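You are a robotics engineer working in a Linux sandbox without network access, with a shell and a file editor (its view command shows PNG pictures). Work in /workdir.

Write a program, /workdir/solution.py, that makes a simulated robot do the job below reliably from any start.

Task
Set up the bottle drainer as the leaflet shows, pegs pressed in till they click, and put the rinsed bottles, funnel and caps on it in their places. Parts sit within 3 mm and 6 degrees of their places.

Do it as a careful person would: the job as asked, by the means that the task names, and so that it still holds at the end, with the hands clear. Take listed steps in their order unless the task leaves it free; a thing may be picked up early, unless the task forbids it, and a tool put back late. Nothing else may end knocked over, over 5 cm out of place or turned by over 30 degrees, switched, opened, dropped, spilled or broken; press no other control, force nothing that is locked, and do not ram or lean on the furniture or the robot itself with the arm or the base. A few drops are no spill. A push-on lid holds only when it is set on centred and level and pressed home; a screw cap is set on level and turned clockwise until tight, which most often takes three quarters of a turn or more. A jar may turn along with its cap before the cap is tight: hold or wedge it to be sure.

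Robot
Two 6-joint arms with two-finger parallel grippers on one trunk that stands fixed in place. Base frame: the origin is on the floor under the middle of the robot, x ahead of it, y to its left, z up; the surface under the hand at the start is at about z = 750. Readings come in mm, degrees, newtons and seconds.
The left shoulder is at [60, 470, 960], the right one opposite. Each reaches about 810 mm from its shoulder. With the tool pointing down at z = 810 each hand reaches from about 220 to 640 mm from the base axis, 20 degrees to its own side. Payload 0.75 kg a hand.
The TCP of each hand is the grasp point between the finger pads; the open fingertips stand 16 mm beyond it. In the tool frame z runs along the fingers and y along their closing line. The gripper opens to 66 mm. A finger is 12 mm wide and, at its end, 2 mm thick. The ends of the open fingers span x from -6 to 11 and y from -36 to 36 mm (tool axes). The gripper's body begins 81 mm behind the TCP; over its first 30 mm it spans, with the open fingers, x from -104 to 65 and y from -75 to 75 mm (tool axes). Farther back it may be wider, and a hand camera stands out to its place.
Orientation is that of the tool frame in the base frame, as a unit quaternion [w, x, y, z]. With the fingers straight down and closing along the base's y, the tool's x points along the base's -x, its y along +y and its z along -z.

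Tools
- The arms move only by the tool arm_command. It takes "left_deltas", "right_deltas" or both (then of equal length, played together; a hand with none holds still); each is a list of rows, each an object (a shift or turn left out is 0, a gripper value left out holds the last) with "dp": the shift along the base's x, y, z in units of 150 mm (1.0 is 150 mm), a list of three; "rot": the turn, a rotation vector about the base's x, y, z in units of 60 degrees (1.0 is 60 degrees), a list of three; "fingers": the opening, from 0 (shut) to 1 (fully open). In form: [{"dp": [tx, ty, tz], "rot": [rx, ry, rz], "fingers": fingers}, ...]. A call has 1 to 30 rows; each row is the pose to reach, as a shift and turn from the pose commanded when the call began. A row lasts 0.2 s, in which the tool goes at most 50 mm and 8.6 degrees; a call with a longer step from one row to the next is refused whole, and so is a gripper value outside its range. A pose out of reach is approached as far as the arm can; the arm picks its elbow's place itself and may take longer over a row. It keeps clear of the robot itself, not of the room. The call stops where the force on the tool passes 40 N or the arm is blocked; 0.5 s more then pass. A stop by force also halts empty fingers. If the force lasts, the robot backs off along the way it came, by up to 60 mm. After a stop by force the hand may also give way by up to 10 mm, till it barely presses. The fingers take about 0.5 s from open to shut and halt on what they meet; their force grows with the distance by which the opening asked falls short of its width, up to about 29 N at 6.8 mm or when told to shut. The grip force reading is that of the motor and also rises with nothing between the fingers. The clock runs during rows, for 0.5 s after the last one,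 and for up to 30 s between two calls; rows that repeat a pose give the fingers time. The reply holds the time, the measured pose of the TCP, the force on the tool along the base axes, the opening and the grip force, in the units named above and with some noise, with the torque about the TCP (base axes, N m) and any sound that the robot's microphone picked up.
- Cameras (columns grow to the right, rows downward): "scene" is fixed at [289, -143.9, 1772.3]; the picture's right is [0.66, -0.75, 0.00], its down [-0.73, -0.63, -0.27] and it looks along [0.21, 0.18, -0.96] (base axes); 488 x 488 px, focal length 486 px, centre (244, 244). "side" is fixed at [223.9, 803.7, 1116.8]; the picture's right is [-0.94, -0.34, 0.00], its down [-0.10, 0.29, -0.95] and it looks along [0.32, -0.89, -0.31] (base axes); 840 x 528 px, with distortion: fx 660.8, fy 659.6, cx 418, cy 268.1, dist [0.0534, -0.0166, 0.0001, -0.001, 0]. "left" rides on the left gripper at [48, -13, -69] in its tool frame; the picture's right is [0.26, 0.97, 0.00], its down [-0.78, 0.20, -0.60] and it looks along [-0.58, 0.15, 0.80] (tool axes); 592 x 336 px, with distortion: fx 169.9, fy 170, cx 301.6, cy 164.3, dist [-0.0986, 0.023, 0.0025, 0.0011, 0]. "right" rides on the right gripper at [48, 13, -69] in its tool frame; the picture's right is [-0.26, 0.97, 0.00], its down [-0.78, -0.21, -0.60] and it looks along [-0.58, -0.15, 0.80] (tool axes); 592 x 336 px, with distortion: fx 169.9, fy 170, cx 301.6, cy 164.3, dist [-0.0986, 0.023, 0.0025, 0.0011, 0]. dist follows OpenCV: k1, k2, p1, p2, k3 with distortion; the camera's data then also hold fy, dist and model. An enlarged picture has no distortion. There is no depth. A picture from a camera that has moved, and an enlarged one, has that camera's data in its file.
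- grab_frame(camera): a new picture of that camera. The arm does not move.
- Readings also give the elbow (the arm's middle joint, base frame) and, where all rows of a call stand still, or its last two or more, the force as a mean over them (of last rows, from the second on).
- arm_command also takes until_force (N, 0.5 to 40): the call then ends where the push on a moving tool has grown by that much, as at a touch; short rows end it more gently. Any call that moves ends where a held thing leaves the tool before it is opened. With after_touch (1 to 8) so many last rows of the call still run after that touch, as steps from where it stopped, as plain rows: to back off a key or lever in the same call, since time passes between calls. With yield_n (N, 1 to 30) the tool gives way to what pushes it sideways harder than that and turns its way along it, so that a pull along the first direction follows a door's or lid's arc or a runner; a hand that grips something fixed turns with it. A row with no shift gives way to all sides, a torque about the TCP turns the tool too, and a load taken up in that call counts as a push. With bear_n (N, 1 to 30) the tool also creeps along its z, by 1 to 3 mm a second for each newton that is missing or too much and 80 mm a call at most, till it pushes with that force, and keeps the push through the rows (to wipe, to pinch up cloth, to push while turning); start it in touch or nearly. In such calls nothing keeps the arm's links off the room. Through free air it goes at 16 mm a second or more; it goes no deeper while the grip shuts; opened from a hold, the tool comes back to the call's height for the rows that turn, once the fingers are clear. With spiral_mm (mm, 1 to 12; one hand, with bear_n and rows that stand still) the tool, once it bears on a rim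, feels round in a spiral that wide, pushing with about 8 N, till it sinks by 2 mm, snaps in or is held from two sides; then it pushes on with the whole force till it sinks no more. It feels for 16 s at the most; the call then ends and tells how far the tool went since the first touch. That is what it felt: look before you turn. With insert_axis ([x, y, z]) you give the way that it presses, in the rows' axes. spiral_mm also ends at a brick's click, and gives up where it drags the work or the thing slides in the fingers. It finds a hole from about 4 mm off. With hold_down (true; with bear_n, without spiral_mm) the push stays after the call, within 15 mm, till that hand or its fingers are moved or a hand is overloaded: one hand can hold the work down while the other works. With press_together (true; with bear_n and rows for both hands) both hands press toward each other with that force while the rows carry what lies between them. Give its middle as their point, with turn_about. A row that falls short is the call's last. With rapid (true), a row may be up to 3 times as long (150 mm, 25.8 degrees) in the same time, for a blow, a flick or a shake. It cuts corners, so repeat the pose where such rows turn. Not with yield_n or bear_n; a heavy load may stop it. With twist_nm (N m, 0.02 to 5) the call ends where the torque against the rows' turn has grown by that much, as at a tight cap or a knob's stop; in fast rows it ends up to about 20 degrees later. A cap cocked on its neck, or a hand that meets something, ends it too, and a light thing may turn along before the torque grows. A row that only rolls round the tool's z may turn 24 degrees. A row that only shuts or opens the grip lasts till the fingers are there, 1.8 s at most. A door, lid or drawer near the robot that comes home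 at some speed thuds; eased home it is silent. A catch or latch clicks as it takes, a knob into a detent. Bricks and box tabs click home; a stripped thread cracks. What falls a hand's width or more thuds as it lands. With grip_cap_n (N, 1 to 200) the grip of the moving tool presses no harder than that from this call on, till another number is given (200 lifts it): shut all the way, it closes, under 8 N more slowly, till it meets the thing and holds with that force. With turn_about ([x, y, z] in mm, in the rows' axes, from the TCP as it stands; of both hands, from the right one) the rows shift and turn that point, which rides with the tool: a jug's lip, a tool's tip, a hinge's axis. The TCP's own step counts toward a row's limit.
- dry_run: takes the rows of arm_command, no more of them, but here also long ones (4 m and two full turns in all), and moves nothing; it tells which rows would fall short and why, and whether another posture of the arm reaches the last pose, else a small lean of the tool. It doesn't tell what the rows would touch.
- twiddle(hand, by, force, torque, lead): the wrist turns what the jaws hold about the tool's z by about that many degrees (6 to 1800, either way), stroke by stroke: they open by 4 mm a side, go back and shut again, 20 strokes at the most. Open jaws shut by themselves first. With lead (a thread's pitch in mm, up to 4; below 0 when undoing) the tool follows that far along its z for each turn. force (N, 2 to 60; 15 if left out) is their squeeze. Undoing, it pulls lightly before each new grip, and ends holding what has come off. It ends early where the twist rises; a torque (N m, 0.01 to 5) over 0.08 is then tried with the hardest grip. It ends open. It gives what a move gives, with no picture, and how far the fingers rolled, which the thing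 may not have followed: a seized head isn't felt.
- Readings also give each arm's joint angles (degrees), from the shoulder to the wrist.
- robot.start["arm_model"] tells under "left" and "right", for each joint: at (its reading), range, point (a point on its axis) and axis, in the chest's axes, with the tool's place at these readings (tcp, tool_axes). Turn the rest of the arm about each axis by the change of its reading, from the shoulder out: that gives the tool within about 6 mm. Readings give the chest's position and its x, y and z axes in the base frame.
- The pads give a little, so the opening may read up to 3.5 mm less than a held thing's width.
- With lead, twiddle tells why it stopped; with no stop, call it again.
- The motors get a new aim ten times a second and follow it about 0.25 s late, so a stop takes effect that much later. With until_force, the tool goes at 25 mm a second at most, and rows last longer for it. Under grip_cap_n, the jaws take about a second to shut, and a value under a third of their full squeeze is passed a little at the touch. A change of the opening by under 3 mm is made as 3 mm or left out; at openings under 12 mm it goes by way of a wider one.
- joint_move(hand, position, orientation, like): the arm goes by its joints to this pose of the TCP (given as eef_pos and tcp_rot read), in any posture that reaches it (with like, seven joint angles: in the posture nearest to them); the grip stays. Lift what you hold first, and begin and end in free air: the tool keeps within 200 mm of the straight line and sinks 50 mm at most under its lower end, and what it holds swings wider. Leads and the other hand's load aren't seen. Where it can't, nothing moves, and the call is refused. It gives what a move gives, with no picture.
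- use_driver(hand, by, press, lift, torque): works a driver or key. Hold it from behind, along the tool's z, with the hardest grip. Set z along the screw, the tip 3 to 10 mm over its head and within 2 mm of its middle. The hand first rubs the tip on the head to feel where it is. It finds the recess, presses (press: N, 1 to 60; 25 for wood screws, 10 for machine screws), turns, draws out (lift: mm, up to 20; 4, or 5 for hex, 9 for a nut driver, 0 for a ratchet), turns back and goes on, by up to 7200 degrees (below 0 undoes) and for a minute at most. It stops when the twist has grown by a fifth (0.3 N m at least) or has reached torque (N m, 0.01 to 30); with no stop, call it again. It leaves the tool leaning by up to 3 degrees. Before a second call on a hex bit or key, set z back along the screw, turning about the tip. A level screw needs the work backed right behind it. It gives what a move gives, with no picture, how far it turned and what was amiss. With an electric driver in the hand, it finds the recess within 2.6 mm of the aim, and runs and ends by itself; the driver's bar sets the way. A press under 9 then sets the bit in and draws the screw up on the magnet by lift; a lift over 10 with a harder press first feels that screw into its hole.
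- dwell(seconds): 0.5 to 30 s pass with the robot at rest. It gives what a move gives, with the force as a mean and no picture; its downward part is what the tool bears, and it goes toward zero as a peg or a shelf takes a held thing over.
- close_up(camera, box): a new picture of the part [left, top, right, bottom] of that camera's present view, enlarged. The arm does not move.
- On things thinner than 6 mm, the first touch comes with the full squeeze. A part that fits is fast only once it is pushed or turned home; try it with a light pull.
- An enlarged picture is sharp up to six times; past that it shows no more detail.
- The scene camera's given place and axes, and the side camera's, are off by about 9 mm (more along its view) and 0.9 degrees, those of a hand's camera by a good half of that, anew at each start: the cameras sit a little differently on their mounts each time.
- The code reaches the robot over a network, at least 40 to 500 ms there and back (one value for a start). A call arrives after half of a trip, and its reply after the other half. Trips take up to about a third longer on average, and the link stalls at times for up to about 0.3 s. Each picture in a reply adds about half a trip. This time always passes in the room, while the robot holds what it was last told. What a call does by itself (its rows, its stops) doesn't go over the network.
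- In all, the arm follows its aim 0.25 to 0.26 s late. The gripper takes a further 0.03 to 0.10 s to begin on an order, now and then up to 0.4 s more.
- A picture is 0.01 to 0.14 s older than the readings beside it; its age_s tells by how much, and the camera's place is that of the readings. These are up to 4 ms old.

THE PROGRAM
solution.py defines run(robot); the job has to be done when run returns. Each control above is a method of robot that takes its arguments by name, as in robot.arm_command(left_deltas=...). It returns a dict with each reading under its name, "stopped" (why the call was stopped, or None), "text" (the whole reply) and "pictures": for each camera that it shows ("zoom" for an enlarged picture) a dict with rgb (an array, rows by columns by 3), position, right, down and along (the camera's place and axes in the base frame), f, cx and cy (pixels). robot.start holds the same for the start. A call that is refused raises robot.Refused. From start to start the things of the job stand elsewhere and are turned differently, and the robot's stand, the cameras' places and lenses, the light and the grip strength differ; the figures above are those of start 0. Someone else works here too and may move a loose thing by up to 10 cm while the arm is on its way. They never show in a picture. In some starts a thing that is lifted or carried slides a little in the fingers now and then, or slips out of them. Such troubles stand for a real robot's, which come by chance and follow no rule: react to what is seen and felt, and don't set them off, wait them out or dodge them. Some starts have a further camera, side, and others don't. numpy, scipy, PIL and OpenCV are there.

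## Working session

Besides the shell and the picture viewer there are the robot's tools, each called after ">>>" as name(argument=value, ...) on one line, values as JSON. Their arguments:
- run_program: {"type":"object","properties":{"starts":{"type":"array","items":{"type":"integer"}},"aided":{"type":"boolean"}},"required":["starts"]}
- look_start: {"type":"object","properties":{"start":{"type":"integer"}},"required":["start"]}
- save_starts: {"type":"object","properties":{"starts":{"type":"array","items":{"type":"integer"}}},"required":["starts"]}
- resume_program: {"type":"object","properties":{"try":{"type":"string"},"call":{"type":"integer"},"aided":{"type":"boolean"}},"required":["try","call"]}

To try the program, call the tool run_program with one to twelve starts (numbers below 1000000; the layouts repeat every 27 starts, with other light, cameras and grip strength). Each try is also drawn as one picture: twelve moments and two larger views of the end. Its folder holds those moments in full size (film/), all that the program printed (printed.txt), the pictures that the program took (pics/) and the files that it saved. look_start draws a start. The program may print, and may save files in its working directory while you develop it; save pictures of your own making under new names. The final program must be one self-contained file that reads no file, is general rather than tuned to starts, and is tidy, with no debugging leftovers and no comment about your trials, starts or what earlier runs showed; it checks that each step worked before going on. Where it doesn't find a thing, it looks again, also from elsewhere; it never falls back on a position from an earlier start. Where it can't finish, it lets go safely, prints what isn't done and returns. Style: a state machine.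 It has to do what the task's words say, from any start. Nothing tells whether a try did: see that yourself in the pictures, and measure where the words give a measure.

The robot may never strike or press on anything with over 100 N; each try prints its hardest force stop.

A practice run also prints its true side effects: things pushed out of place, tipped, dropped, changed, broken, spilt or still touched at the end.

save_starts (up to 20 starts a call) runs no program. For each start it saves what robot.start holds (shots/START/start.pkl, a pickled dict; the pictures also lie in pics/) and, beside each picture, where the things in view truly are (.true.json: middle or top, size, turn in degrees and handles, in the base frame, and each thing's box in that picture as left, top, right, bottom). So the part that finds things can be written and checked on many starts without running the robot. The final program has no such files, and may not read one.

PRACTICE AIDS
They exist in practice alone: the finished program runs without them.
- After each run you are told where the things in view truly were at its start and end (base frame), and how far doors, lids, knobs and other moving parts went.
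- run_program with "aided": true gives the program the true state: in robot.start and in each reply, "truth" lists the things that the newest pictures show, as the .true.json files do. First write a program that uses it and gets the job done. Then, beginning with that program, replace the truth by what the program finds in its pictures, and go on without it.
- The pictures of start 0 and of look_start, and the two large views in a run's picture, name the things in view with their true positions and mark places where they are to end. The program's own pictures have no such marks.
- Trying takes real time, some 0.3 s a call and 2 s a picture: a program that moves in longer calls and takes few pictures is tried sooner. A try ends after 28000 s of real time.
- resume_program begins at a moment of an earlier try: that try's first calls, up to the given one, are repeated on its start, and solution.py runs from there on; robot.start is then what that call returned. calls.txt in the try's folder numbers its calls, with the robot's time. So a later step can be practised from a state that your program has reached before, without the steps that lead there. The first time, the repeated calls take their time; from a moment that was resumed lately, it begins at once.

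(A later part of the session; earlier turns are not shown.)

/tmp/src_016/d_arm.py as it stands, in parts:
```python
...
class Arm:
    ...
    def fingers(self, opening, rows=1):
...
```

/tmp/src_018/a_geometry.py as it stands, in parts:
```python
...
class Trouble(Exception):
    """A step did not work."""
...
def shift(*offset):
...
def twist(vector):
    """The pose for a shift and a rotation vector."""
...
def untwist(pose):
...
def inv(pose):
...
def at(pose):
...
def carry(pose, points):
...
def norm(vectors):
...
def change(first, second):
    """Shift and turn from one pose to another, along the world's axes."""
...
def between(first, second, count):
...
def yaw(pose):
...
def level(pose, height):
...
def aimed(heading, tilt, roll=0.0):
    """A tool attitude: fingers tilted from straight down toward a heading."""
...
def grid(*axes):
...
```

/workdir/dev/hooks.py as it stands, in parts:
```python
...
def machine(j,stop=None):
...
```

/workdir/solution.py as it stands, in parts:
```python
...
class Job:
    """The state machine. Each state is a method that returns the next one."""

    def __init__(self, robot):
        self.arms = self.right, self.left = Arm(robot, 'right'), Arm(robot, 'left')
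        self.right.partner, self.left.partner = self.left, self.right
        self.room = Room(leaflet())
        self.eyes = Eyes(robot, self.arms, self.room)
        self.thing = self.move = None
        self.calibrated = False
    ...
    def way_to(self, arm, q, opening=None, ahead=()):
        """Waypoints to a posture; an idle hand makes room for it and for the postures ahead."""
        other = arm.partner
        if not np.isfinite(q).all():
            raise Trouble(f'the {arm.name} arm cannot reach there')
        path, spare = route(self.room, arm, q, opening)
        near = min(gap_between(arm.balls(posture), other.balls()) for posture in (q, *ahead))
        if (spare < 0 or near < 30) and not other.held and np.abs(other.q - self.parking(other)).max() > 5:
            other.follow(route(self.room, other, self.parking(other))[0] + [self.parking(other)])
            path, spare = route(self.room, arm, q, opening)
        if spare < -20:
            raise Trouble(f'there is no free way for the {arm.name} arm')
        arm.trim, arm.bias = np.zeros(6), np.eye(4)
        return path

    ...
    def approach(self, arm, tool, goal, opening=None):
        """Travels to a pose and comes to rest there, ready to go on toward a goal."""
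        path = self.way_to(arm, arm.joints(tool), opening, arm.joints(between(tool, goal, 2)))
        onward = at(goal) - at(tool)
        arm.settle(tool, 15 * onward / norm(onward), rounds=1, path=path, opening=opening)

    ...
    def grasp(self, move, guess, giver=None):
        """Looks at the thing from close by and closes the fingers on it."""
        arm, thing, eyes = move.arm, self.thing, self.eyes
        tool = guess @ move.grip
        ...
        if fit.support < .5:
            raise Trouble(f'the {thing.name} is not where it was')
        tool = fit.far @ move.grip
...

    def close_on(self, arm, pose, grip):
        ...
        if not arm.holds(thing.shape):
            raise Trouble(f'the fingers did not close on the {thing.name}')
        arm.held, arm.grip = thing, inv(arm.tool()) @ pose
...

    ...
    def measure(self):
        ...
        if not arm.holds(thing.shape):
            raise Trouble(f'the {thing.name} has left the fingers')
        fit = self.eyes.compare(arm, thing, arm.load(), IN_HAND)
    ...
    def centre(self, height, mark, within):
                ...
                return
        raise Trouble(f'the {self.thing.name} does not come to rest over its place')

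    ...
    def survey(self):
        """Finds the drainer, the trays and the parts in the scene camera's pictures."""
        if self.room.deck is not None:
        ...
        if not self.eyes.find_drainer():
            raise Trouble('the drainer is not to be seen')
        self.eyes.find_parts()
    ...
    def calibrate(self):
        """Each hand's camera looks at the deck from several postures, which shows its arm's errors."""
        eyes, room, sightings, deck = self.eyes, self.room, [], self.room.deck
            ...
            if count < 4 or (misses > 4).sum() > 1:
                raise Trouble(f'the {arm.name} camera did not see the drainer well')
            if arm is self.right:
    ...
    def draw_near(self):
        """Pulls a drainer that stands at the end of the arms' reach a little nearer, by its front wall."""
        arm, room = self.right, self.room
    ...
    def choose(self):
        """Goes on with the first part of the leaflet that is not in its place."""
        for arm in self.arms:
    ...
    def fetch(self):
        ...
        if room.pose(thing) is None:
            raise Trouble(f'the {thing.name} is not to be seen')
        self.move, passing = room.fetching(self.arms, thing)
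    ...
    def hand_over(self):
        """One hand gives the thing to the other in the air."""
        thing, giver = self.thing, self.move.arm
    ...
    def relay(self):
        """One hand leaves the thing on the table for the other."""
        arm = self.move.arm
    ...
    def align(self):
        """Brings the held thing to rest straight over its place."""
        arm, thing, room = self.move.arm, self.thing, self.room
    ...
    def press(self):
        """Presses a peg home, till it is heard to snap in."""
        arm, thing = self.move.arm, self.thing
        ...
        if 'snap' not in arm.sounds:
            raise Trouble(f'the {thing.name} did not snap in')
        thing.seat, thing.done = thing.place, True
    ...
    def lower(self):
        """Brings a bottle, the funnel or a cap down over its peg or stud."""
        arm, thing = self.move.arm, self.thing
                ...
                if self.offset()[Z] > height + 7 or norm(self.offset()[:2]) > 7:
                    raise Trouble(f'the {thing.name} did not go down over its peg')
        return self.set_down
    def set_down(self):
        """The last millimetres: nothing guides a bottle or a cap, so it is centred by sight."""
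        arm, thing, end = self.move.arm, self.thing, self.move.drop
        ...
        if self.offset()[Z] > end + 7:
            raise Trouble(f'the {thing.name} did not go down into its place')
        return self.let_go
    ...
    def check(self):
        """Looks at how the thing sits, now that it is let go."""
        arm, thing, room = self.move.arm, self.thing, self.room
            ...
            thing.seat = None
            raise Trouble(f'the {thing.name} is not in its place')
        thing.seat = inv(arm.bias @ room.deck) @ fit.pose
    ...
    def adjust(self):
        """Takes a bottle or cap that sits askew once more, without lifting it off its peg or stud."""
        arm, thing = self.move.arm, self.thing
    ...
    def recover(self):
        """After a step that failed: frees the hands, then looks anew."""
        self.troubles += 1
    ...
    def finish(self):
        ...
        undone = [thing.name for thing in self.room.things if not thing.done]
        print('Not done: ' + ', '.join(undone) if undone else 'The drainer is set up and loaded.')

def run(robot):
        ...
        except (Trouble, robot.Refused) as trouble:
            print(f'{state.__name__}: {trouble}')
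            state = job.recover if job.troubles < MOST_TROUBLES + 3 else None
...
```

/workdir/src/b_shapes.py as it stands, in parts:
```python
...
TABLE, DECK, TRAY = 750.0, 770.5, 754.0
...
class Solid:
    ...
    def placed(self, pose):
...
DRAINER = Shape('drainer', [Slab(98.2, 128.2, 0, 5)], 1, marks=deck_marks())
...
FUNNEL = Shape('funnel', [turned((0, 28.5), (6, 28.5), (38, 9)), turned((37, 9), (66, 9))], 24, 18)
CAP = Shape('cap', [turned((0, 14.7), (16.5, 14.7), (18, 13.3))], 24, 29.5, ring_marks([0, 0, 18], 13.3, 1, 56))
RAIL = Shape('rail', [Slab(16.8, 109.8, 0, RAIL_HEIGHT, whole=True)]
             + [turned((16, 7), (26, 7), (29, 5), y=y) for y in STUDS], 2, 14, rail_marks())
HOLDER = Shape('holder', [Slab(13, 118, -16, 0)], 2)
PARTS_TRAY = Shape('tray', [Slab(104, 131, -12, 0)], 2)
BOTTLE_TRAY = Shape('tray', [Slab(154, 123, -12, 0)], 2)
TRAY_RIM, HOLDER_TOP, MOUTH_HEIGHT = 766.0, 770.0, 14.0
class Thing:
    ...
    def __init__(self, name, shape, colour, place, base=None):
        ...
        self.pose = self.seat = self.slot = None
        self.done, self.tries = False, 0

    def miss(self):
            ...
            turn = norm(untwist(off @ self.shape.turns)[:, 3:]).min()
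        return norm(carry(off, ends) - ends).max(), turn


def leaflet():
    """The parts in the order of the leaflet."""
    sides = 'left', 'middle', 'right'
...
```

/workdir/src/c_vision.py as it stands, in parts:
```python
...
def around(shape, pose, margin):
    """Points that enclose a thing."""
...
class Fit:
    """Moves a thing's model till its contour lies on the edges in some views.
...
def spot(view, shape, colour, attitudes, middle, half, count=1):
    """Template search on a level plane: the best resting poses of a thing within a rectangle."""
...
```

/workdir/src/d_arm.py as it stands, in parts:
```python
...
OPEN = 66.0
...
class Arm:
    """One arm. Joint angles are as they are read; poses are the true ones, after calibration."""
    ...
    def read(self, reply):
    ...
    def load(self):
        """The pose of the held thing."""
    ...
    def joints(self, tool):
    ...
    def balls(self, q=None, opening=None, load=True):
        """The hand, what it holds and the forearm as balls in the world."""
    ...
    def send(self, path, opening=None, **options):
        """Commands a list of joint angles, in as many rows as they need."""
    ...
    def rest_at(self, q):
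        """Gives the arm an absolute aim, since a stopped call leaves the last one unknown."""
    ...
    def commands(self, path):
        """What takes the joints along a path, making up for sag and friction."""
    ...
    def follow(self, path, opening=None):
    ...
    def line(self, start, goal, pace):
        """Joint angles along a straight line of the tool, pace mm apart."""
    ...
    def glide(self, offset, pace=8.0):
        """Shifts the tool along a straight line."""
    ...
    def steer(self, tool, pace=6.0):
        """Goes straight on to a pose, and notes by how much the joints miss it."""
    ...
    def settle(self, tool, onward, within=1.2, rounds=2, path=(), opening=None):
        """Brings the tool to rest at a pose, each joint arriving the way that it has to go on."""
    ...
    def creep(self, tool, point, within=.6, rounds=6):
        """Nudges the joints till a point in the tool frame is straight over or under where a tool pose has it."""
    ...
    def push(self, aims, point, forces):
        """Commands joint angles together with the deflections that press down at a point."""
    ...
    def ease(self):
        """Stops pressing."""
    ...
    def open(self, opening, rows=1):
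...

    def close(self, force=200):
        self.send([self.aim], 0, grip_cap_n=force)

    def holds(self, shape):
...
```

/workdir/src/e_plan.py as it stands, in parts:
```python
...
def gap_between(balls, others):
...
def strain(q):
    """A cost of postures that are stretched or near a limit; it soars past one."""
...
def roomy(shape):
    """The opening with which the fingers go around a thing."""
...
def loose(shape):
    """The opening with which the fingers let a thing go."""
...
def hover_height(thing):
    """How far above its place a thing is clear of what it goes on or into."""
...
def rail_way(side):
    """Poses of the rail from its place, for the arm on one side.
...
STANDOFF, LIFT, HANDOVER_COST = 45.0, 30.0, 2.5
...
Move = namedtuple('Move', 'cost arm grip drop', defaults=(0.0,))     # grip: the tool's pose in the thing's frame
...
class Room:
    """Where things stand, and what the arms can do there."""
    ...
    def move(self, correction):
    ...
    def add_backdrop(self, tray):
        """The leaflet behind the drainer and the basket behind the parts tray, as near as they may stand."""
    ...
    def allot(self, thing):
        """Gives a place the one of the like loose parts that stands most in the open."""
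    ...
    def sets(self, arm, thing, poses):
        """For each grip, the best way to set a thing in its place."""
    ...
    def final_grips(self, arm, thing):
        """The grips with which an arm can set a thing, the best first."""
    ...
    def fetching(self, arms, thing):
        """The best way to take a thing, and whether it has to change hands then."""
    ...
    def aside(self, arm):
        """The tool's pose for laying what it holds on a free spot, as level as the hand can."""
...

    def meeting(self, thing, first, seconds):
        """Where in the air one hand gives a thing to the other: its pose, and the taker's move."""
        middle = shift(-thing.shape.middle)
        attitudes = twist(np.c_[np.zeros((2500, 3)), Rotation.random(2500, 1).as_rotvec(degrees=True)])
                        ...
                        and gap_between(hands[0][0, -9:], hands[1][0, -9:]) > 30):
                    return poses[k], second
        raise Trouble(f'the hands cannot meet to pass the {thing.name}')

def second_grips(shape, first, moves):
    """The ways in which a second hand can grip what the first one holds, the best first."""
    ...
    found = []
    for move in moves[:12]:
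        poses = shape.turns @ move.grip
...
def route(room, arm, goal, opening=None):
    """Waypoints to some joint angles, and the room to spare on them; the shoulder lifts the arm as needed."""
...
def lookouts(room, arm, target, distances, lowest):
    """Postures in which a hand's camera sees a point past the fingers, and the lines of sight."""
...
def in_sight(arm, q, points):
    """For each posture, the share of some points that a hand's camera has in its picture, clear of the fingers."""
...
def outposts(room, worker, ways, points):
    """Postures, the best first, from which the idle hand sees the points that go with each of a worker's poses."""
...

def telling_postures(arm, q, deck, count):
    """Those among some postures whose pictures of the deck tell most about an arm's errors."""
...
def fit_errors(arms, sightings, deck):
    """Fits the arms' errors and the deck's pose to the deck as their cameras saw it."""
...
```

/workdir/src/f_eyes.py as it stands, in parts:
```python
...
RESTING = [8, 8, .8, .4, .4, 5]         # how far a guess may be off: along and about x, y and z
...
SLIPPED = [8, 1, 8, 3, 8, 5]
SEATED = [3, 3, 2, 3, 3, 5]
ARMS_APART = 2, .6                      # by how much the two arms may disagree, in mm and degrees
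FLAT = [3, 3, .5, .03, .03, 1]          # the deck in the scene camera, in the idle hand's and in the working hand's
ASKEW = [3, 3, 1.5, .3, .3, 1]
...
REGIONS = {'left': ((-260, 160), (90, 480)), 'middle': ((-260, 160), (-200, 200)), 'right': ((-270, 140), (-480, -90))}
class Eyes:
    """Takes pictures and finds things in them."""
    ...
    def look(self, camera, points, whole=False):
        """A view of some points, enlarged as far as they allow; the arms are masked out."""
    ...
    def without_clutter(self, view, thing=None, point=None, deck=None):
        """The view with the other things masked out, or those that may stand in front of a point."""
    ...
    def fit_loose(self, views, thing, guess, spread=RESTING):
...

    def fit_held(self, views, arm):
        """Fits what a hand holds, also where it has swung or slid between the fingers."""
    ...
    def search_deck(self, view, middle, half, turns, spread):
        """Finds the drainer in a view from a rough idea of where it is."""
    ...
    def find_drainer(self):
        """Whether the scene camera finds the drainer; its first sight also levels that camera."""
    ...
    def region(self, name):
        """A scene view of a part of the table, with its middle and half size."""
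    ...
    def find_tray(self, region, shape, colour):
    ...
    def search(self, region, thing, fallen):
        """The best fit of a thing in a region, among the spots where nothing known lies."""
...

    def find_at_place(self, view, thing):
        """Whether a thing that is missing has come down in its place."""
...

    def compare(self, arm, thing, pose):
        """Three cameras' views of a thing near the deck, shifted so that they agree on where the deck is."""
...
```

```bash
cd /workdir; python - <<'EOF'
p='src/f_eyes.py'; s=open(p).read()
old=s[s.index("    def find_at_place("):]
new='''    def find_trays(self, regions):
        """Puts the trays and the pegs' holder in the room; gives the poses of the parts tray and the holder."""
        self.room.trays = []
        self.find_tray(regions['left'], BOTTLE_TRAY, 'black')
        tray = self.find_tray(regions['right'], PARTS_TRAY, 'blue')
        holder = level(tray, HOLDER_TOP) @ shift(69, 0, 0)
        holder = level(Fit([regions['right'][0]], HOLDER, 'black', holder, RESTING).pose, HOLDER_TOP)
        self.room.trays += [solid.placed(holder) for solid in HOLDER.solids]
        return tray, holder

    def find_parts(self):
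        """Finds whatever is neither in its place nor in a hand: as it was laid out, or as it has fallen."""
        room, regions = self.room, {name: self.region(name) for name in REGIONS}
        tray, holder = self.find_trays(regions)
        held = [arm.held for arm in self.arms.values()]
        loose_things = [thing for thing in room.things if thing.seat is None and thing not in held]
        for thing in loose_things:
            thing.pose = None if thing.slot is None else holder @ shift(0, thing.slot, 0)
            if thing.tries and thing.pose is None:
                fit = self.fit_loose(regions['middle'][:1], thing, room.deck @ thing.place, SEATED)
                thing.seat = inv(room.deck) @ fit.pose if fit.support > .75 and fit.seen > 30 else None
        for fallen, enough in ((False, .75), (True, .75), (True, .6)):
            for thing in loose_things:
                if room.pose(thing) is None and (fallen or thing.shape.kind != 'peg'):
                    names = regions if fallen else ['right' if thing.shape in (CAP, RAIL) else 'left']
                    fits = [fit for fit in (self.search(regions[name], thing, fallen) for name in names) if fit]
                    best = max(fits, key=lambda fit: fit.support, default=None)
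                    thing.pose = best.pose if best and best.support > enough else None
        if not room.backdrop:
            room.add_backdrop(tray)

''' + s[s.index("    def compare("):]
s=s.replace(old,new)
s=s.replace("ARMS_APART = 2, .6 ","SURE = .65                              # the support of a fit that has found its thing\nARMS_APART = 2, .6 ")
open(p,'w').write(s)
EOF
cat > src/g_job.py <<'EOF'
# ---------------------------------------------------------------- the job

DOWN = np.array([0, 0, -12.0])
MOST_TRIES, MOST_TROUBLES, MOST_REVIEWS = 8, 40, 3
WELL_SET, TOLERANCE, AMISS = (2.2, 4), (3, 6), (4, 8)       # mm and degrees


def above(height):
    return shift(0, 0, height)


class Job:
    """The state machine. Each state is a method that returns the next one."""

    def __init__(self, robot):
        self.arms = self.right, self.left = Arm(robot, 'right'), Arm(robot, 'left')
        self.right.partner, self.left.partner = self.left, self.right
        self.room = Room(leaflet())
        self.eyes = Eyes(robot, self.arms, self.room)
        self.thing = self.arm = None
        self.calibrated, self.drop = False, 0.0
        self.troubles = self.reviews = 0

    # ---- getting about

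    def parking(self, arm):
        return arm.joints(shift(250, 590 * arm.side, 1090) @ aimed(0, 0))

    def park(self, arm):
        if np.abs(arm.q - self.parking(arm)).max() > 5:
            arm.trim = np.zeros(6)
            arm.follow(route(self.room, arm, self.parking(arm))[0] + [self.parking(arm)])

    def way_to(self, arm, q, opening=None, ahead=()):
        """Waypoints to a posture; an idle hand makes room for it and for the postures ahead."""
        if not np.isfinite(q).all():
            raise Trouble(f'the {arm.name} arm cannot reach there')
        path, spare = route(self.room, arm, q, opening)
        near = min(gap_between(arm.balls(posture), arm.partner.balls()) for posture in (q, *ahead))
        if (spare < 0 or near < 30) and not arm.partner.held:
            self.park(arm.partner)
            path, spare = route(self.room, arm, q, opening)
        if spare < -20:
            raise Trouble(f'there is no free way for the {arm.name} arm')
        arm.trim = np.zeros(6)
        return path

    def travel(self, arm, q, opening=None):
        arm.follow(self.way_to(arm, q, opening) + [q] * 3, opening)

    def approach(self, arm, tool, goal, opening=None):
        """Travels to a pose and comes to rest there, ready to go on toward a goal."""
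        path = self.way_to(arm, arm.joints(tool), opening, arm.joints(between(tool, goal, 2)))
        onward = at(goal) - at(tool)
        arm.settle(tool, 15 * onward / norm(onward), rounds=1, path=path, opening=opening)

    def station(self, watcher, postures):
        """Takes an idle hand to the first of some postures to which the way is free."""
        for q in postures[:8]:
            if np.abs(q - watcher.q).max() < 4:
                return
            path, spare = route(self.room, watcher, q, OPEN)
            if spare >= 0:
                return watcher.follow(path + [q] * 3, OPEN)
        self.park(watcher)

    # ---- handling

    def close_on(self, arm, pose, grip):
        """Slides the fingers round the thing and closes them, which brings it to the middle between them."""
        thing, tool = self.thing, pose @ grip
        arm.steer(tool @ shift(0, 0, -30))
        arm.steer(tool)
        if norm(at(arm.tool()) - at(tool)) > 7:
            raise Trouble(f'the fingers do not get round the {thing.name}')
        if not arm.close(thing.shape):
            raise Trouble(f'the fingers did not close on the {thing.name}')
        arm.held, arm.grip = thing, twist(untwist(inv(arm.tool()) @ tool) * [1, 0, 1, 0, 1, 0]) @ inv(grip)
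        self.arm, thing.pose, thing.seat, thing.slot = arm, None, None, None

    def release(self, arm, distance=STANDOFF):
        arm.open(loose(arm.held.shape), rows=2)
        arm.held = None
        arm.glide(-distance * arm.tool()[:3, Z])

    def put_down(self, tool):
        arm = self.arm
        self.approach(arm, above(LIFT) @ tool, tool)
        arm.settle(above(LIFT) @ tool, DOWN)
        arm.steer(tool)
        self.thing.pose = arm.load()
        self.release(arm)

    def place(self):
        return self.room.deck @ self.thing.place

    def tool_for(self, pose):
        """The tool's pose that gives the held thing a pose from its place."""
        return self.place() @ pose @ inv(self.arm.grip)

    def offset(self, point=(0, 0, 0), pose=np.eye(4)):
        """How far a point of the held thing is from where a pose from its place would have it."""
        return (carry(inv(self.place()) @ self.arm.load(), [point]) - carry(pose, [point]))[0]

    def regrip(self, arm, fit):
        """Takes from a fit how the thing sits in the fingers, and tells by how much it has slid."""
        if fit.support < SURE:
            raise Trouble(f'the {self.thing.name} is not to be made out in the fingers')
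        corners = self.thing.shape.corners
        slide = norm(carry(fit.pose, corners) - carry(arm.load(), corners)).max()
        arm.grip = inv(arm.tool()) @ fit.pose
        return slide

    def measure(self):
        """Finds where the deck is and how the thing sits in the fingers."""
        arm, thing = self.arm, self.thing
        if not arm.holds(thing.shape):
            raise Trouble(f'the {thing.name} has left the fingers')
        return self.regrip(arm, self.eyes.fit_held(self.eyes.compare(arm, thing, arm.load()), arm))

    def centre(self, pose, point, within):
        """Brings the held thing to a pose from its place, till the pictures have a point of it right."""
        arm = self.arm
        for leeway in (1, 1, 1.3, 1.6, 2):
            miss = change(arm.tool(), self.tool_for(pose))
            if norm(miss[:3]) > 3.5 or norm(miss[3:]) > 1.2:
                arm.steer(self.tool_for(pose), 4)
            arm.creep(self.tool_for(pose), carry(arm.grip, [point])[0], .6 * within)
            if self.measure() < 2.5 * leeway and norm(self.offset(point, pose)[:2]) < within * leeway:
                return
        raise Trouble(f'the {self.thing.name} does not come to rest over its place')

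    # ---- the states that prepare

    def start(self):
        for arm in self.arms:
            arm.rest_at(arm.q - [0, 12, 0, 0, 0, 0])
            arm.follow([self.parking(arm) - [0, 12, 0, 0, 0, 0], self.parking(arm)], OPEN)
        return self.survey

    def survey(self):
        """Finds the drainer, the trays and the parts in the scene camera's pictures."""
        if self.room.deck is not None:
            for arm in self.arms:
                self.park(arm)
        if not self.eyes.find_drainer():
            raise Trouble('the drainer is not to be seen')
        self.eyes.find_parts()
        return self.choose if self.calibrated else self.calibrate

    def calibrate(self):
        """Each hand's camera looks at the deck from several postures, which shows its arm's errors."""
        eyes, room, sightings, deck = self.eyes, self.room, [], self.room.deck
        for arm in self.arms:
            self.park(arm.partner)
            q, _ = lookouts(room, arm, at(deck), (230, 290, 360), 42)
            count = 0
            for posture in telling_postures(arm, q, deck, 6):
                self.travel(arm, posture, OPEN)
                doubt = 18 if count > 1 else 45
                view = eyes.look(arm.name, around(DRAINER, deck, doubt))
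                fit = eyes.search_deck(view, at(deck), (doubt + 10,) * 2, yaw(deck) + np.arange(-8, 9, 4),
                                       [20, 20, 15, 4, 4, 5])
                if fit.support > .7:
                    doubts = fit.doubts + np.diag([.3, .3, .3, .05, .05, .05]) ** 2
                    sightings.append((arm, arm.q, inv(view.pose) @ fit.pose, np.linalg.cholesky(inv(doubts)).T))
                    deck, misses = fit_errors(self.arms, sightings, deck)
                    count += 1
            if count < 4 or (misses > 4).sum() > 1:
                raise Trouble(f'the {arm.name} camera did not see the drainer well')
        correction = deck @ inv(room.deck)
        eyes.scene = correction @ eyes.scene
        room.move(correction)
        self.calibrated = True
        return self.draw_near if room.deck[X, 3] + max(room.deck[Y, 3], 0) > 550 else self.choose

    def draw_near(self):
        """Pulls a drainer that stands at the end of the arms' reach a little nearer, by its front wall."""
        arm, room = self.right, self.room
        tilts, rolls = grid([15, 22, 30, 38, 45], [0, 180]).T
        tools = shift(np.outer(8.5 * np.sin(np.radians(tilts)) - 5.5, [0, 0, 1])) @ aimed(90, tilts, rolls)
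        tools = room.deck @ shift(-93, 0, 0) @ tools @ shift(-1.5, 0, -16)
        tool = tools[np.argmin(strain(arm.joints(above(LIFT) @ tools)) + tilts / 100)]
        self.approach(arm, above(LIFT) @ tool, tool, 26)
        arm.settle(above(LIFT) @ tool, DOWN)
        arm.steer(tool)
        arm.close(DRAINER)
        arm.glide(-44 * room.deck[:3, X], pace=4)
        arm.ease()
        arm.open(26)
        arm.glide([0, 0, LIFT])
        return self.survey

    # ---- the states that bring a part

    def choose(self):
        """Goes on with the first part of the leaflet that is not in its place."""
        if self.arm and self.arm.held:
            return self.align if self.thing.tries < MOST_TRIES and self.troubles < MOST_TROUBLES else self.put_aside
        due = [thing for thing in self.room.things if not thing.done and thing.tries < MOST_TRIES
               and (thing.base is None or thing.base.done) and self.troubles < MOST_TROUBLES]
        self.thing = due[0] if due else None
        if self.thing is None:
            return self.review if self.reviews < MOST_REVIEWS else self.finish
        if self.thing.seat is None:
            self.room.allot(self.thing)
        return self.fetch

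    def fetch(self):
        """Looks at the thing from close by, takes it and lifts it."""
        thing, room = self.thing, self.room
        guess, lift = room.pose(thing), LIFT if thing.seat is None else hover_height(thing) + 8
        if guess is None:
            raise Trouble(f'the {thing.name} is not to be seen')
        (_, arm, grip, _), passing = room.fetching(self.arms, thing)
        self.approach(arm, guess @ grip @ shift(0, 0, -STANDOFF), guess @ grip, roomy(thing.shape))
        fit = self.eyes.fit_loose([self.eyes.look(arm.name, around(thing.shape, guess, 12))], thing, guess)
        if fit.support < SURE:
            thing.seat = None
            raise Trouble(f'the {thing.name} is not where it was')
        self.close_on(arm, fit.pose, grip)
        arm.glide([0, 0, lift])
        return self.passing() if passing else self.align

    def passing(self):
        return self.relay if self.thing.shape is FUNNEL else self.hand_over

    def hand_over(self):
        """One hand gives the thing to the other in the air."""
        thing, giver, taker = self.thing, self.arm, self.arm.partner
        first = Move(0, giver, inv(giver.grip))
        pose, grip = self.room.meeting(thing, first, self.room.onward_grips(thing, first))
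        self.travel(giver, giver.joints(pose @ first.grip))
        tool = giver.load() @ grip
        self.approach(taker, tool @ shift(0, 0, -2 * STANDOFF), tool, roomy(thing.shape))
        taker.steer(giver.load() @ grip @ shift(0, 0, -STANDOFF), 10)
        views = [self.eyes.look(arm.name, around(thing.shape, giver.load(), 12)) for arm in (giver, taker)]
        views[0].doubt, views[1].doubt = (.3, .1), ARMS_APART
        fit = self.eyes.fit_held(views, giver)
        if self.regrip(giver, fit) > 12:
            raise Trouble(f'the {thing.name} has slid in the fingers')
        self.close_on(taker, fit.last, grip)
        self.release(giver, 2 * STANDOFF)
        return self.align

    def relay(self):
        """One hand leaves the thing on the table for the other."""
        arm = self.arm
        self.put_down(self.room.relay(self.thing, Move(0, arm, inv(arm.grip)),
                                      self.room.final_grips(arm.partner, self.thing)))
        return self.fetch

    def put_aside(self):
        """Lays a thing that cannot be set as it is held on a free spot."""
        self.put_down(self.room.aside(self.arm))
        return self.survey

    # ---- the states that set a part

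    def align(self):
        """Brings the held thing to rest straight over its place."""
        arm, thing, room = self.arm, self.thing, self.room
        shape, hover = thing.shape, hover_height(thing)
        cost, _, grip, self.drop = room.sets(arm, thing, inv(arm.grip)[None])[0]
        if not np.isfinite(cost):
            thing.tries += 1
            return self.passing() if thing.tries % 3 else self.put_aside
        arm.grip = inv(grip)
        ways = np.array([self.tool_for(above(height)) for height in (hover + 12, hover / 2, self.drop)])
        self.approach(arm, ways[0], ways[-1])
        axis = carry(ways @ arm.grip, np.outer(np.linspace(0, shape.top, 4), [0, 0, 1]))
        self.station(arm.partner, outposts(room, arm, ways, axis))
        if self.measure() > 12:
            raise Trouble(f'the {thing.name} has slid in the fingers')
        if shape is RAIL:
            return self.lay
        self.centre(above(hover), [0, 0, shape.corners[:, Z].min()], 1.0 if shape.kind == 'peg' else 2.0)
        return self.press if shape.kind == 'peg' else self.lower

    def press(self):
        """Presses a peg home, till it is heard to snap in."""
        arm, thing = self.arm, self.thing
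        arm.sounds, point = '', at(self.place())
        aims = arm.commands(arm.line(arm.tool(), self.tool_for(above(4)), 3))
        arm.push(np.r_[aims, aims[[-1] * 3]], point, [0] * len(aims) + [2, 3, 3])
        entered = self.offset()[Z] < 9.5
        for forces in ([6, 8, 10, 12, 12], [14, 16, 16], [18, 20, 22, 22]) if entered else ():
            if 'snap' not in arm.sounds:
                arm.push(aims[-1], point, forces)
        arm.ease()
        if 'snap' not in arm.sounds:
            raise Trouble(f'the {thing.name} did not snap in')
        thing.clicked = True
        return self.let_go

    def lay(self):
        """Lets the rail down into its trough, a corner first."""
        arm, way = self.arm, rail_way(self.arm.side)
        self.centre(way[0], [0, 0, 0], 1.2)
        arm.steer(self.tool_for(way[1]), 3)
        tools = self.tool_for(way)
        lines = [arm.line(first, second, 2) for first, second in zip(tools[1:], tools[2:])]
        arm.follow(np.concatenate([np.r_[line, line[-1:]] for line in lines]))
        arm.push(arm.aim, at(self.place()), [1, 2, 2])
        seated = self.offset()[Z] < 3
        arm.ease()
        if not seated:
            raise Trouble(f'the {self.thing.name} did not go down into its trough')
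        return self.let_go

    def lower(self):
        """Brings a bottle, the funnel or a cap down over its peg or stud."""
        arm, thing, hover = self.arm, self.thing, hover_height(self.thing)
        for height in (hover - 24, self.drop + 40, self.drop + 12) if thing.shape is not CAP else ():
            if self.drop < height < self.offset()[Z] - 2:
                arm.steer(self.tool_for(above(height)))
                if thing.shape.kind == 'bottle' and height == hover - 24:
                    self.measure()
                if self.offset()[Z] > height + 7 or norm(self.offset()[:2]) > 7:
                    raise Trouble(f'the {thing.name} did not go down over its peg')
        return self.set_down

    def set_down(self):
        """The last millimetres: nothing guides a bottle or a cap, so it is centred by sight."""
        arm, thing = self.arm, self.thing
        if thing.shape is not FUNNEL:
            self.centre(above(3 if thing.shape is CAP else 4), [0, 0, thing.shape.top], 1.0)
        if self.offset()[Z] > self.drop + 4.5:
            arm.steer(self.tool_for(above(self.drop + 2)))
        if self.offset()[Z] > self.drop + 7:
            raise Trouble(f'the {thing.name} did not go down into its place')
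        return self.let_go

    def let_go(self):
        arm, thing = self.arm, self.thing
        off = level(inv(self.place()) @ arm.load(), 0)
        thing.seat = thing.place @ (off if thing.shape.soft else np.eye(4))
        self.release(arm)
        return self.check

    def check(self):
        """Looks at how the thing sits, now that it is let go."""
        thing, room = self.thing, self.room
        thing.done = thing.clicked
        views = self.eyes.compare(self.arm, thing, room.pose(thing))
        fit = self.eyes.fit_seated(views, thing)
        if fit.support < SURE:
            if thing.clicked:
                return self.choose
            thing.seat = None
            raise Trouble(f'the {thing.name} is not in its place')
        thing.seat = inv(room.deck) @ fit.pose
        if thing.within(WELL_SET if thing.tries < 3 and thing.shape is not FUNNEL else TOLERANCE):
            thing.done = True
            return self.choose
        thing.tries += 1
        if thing.clicked:
            return self.straighten if thing.tries < 4 else self.choose
        return self.adjust if thing.shape.soft and thing.miss()[0] < 14 and thing.tries < MOST_TRIES else self.choose

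    def adjust(self):
        """Takes a bottle or cap that sits askew once more, without lifting it off its peg or stud."""
        self.close_on(self.arm, self.room.pose(self.thing), inv(self.arm.grip))
        self.arm.glide([0, 0, 6], 3)
        self.measure()
        return self.set_down

    def straighten(self):
        """Takes a peg that leans in its hole and stands it upright."""
        arm = self.arm
        self.close_on(arm, self.room.pose(self.thing), inv(arm.grip))
        self.measure()
        arm.creep(self.tool_for(np.eye(4)), [0, 0, 0], .3)
        return self.let_go

    # ---- the states that end

    def review(self):
        """Looks over the drainer from both sides, for a part that has been shifted since it was set."""
        room, eyes = self.room, self.eyes
        self.reviews += 1
        for arm in self.arms:
            self.station(arm, overlooks(room, arm))
        views = eyes.compare(self.right, room.things[0], room.deck @ room.things[0].place)
        tops = [thing for thing in room.things if thing.done and not thing.clicked and thing.shape is not RAIL]
        for thing in tops:
            fit = eyes.fit_seated(views, thing)
            if fit.support > .75:
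                thing.seat = inv(room.deck) @ fit.pose
                thing.done = thing.within(AMISS)
            elif fit.support < .5 and fit.seen > 40:
                thing.seat, thing.done, thing.tries = None, False, thing.tries + 1
        return self.finish if all(thing.done for thing in tops) else self.survey

    def recover(self):
        """After a step that failed: frees the hands, then looks anew."""
        arm, thing = self.arm, self.thing
        self.troubles += 1
        if thing:
            thing.tries += 1
        for hand in self.arms:
            if hand.held and (hand is not arm or thing.clicked or not hand.close(thing.shape)):
                hand.held = None
            if not hand.held and hand.opening < OPEN - 3:
                hand.open(min(OPEN, max(hand.opening + 8, loose(thing.shape) if thing else 26)))
                hand.glide(-STANDOFF * hand.tool()[:3, Z])
                hand.open(OPEN)
        if thing and thing.clicked and thing.seat is None:
            thing.seat = thing.place
        found = self.room.deck is not None and self.eyes.find_drainer()
        if not (arm and arm.held):
            return self.survey
        offset, hover = self.offset(), hover_height(thing)
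        if norm(offset[:2]) < 60 and offset[Z] < hover + 5:
            arm.glide([0, 0, hover + 15 - offset[Z]])
        return self.choose if found else self.survey

    def finish(self):
        for arm in self.arms:
            if arm.held:
                self.release(arm)
            self.park(arm)


def run(robot):
    job = Job(robot)
    state, failures = job.start, 0
    while state and failures < MOST_TROUBLES + 10:
        try:
            state = state()
        except (Trouble, robot.Refused) as trouble:
            print(f'{state.__name__}: {trouble}')
            failures += 1
            state = job.recover if failures < MOST_TROUBLES + 6 else job.finish
    undone = [thing.name for thing in job.room.things if not thing.done]
    print('Not done: ' + ', '.join(undone) if undone else 'The drainer is set up and loaded.')
EOF
python - <<'EOF'
p='/workdir/src/d_arm.py'; s=open(p).read()
s=s.replace('''    def close(self, force=200):
        self.send([self.aim], 0, grip_cap_n=force)
''','''    def close(self, shape):
        """Closes the fingers, gently on a soft thing, and tells whether they hold it."""
        self.send([self.aim], 0, grip_cap_n=14 if shape.soft else 200)
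        return self.holds(shape)
''')
open(p,'w').write(s)
p='/workdir/src/b_shapes.py'; s=open(p).read()
s=s.replace('''        self.done, self.tries = False, 0
''','''        self.done, self.clicked, self.tries = False, False, 0
''')
s=s.replace('''        return norm(carry(off, ends) - ends).max(), turn
''','''        return norm(carry(off, ends) - ends).max(), turn

    def within(self, limits):
        return bool(np.less(self.miss(), limits).all())
''')
open(p,'w').write(s)
p='/workdir/src/f_eyes.py'; s=open(p).read()
s=s.replace('''    def fit_held(self''','''    def fit_seated(self, views, thing):
        """Fits a thing on the drainer; a peg that is home can only lean."""
        pose = self.room.pose(thing)
        if thing.clicked:
            views = [self.without_clutter(view, thing, at(pose)) for view in views]
            return Fit(views, thing.shape, thing.colour, pose, LEANING_ONLY, pose, 4, floor=DECK)
        return self.fit_loose(views, thing, pose, SEATED)

    def fit_held(self''')
s=s.replace("SEATED = [3, 3, 2, 3, 3, 5]\n","SEATED = [3, 3, 2, 3, 3, 5]\nLEANING_ONLY = [.2, .2, .2, 2, 2, .1]\n")
open(p,'w').write(s)
p='/workdir/src/e_plan.py'; s=open(p).read()
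s=s.replace('''    def meeting(self, thing, first, seconds):
        """Where in the air one hand gives a thing to the other: its pose, and the taker's move."""
''','''    def onward_grips(self, thing, first):
        """The ways in which the other hand can take a thing over and then set it, the best first."""
        return second_grips(thing.shape, first, self.final_grips(first.arm.partner, thing))[:8]

    def meeting(self, thing, first, seconds):
        """Where in the air one hand gives a thing to the other: its pose, and the taker's grip."""
''')
s=s.replace("return poses[k], second\n","return poses[k], second.grip\n")
s=s.replace("for move in moves[:12]:","for move in moves[:24]:")
s=s.replace('''def telling_postures(''','''def overlooks(room, arm):
    """Postures, the best first, from which a hand's camera sees the whole drainer from its own side."""
    q, sight = lookouts(room, arm, at(room.deck) + [0, 0, 40], (280, 340), 30)
    corners = carry(room.deck, grid([-98, 0, 98], [-128, 0, 128], [0, 130]))
    cost = strain(q) + 6 * norm(sight - [.55, -.5 * arm.side, -.67]) ** 2 - 8 * in_sight(arm, q, corners)
    return q[np.argsort(cost)]


def telling_postures(''')
open(p,'w').write(s)
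EOF
```

```text
(no output)
```

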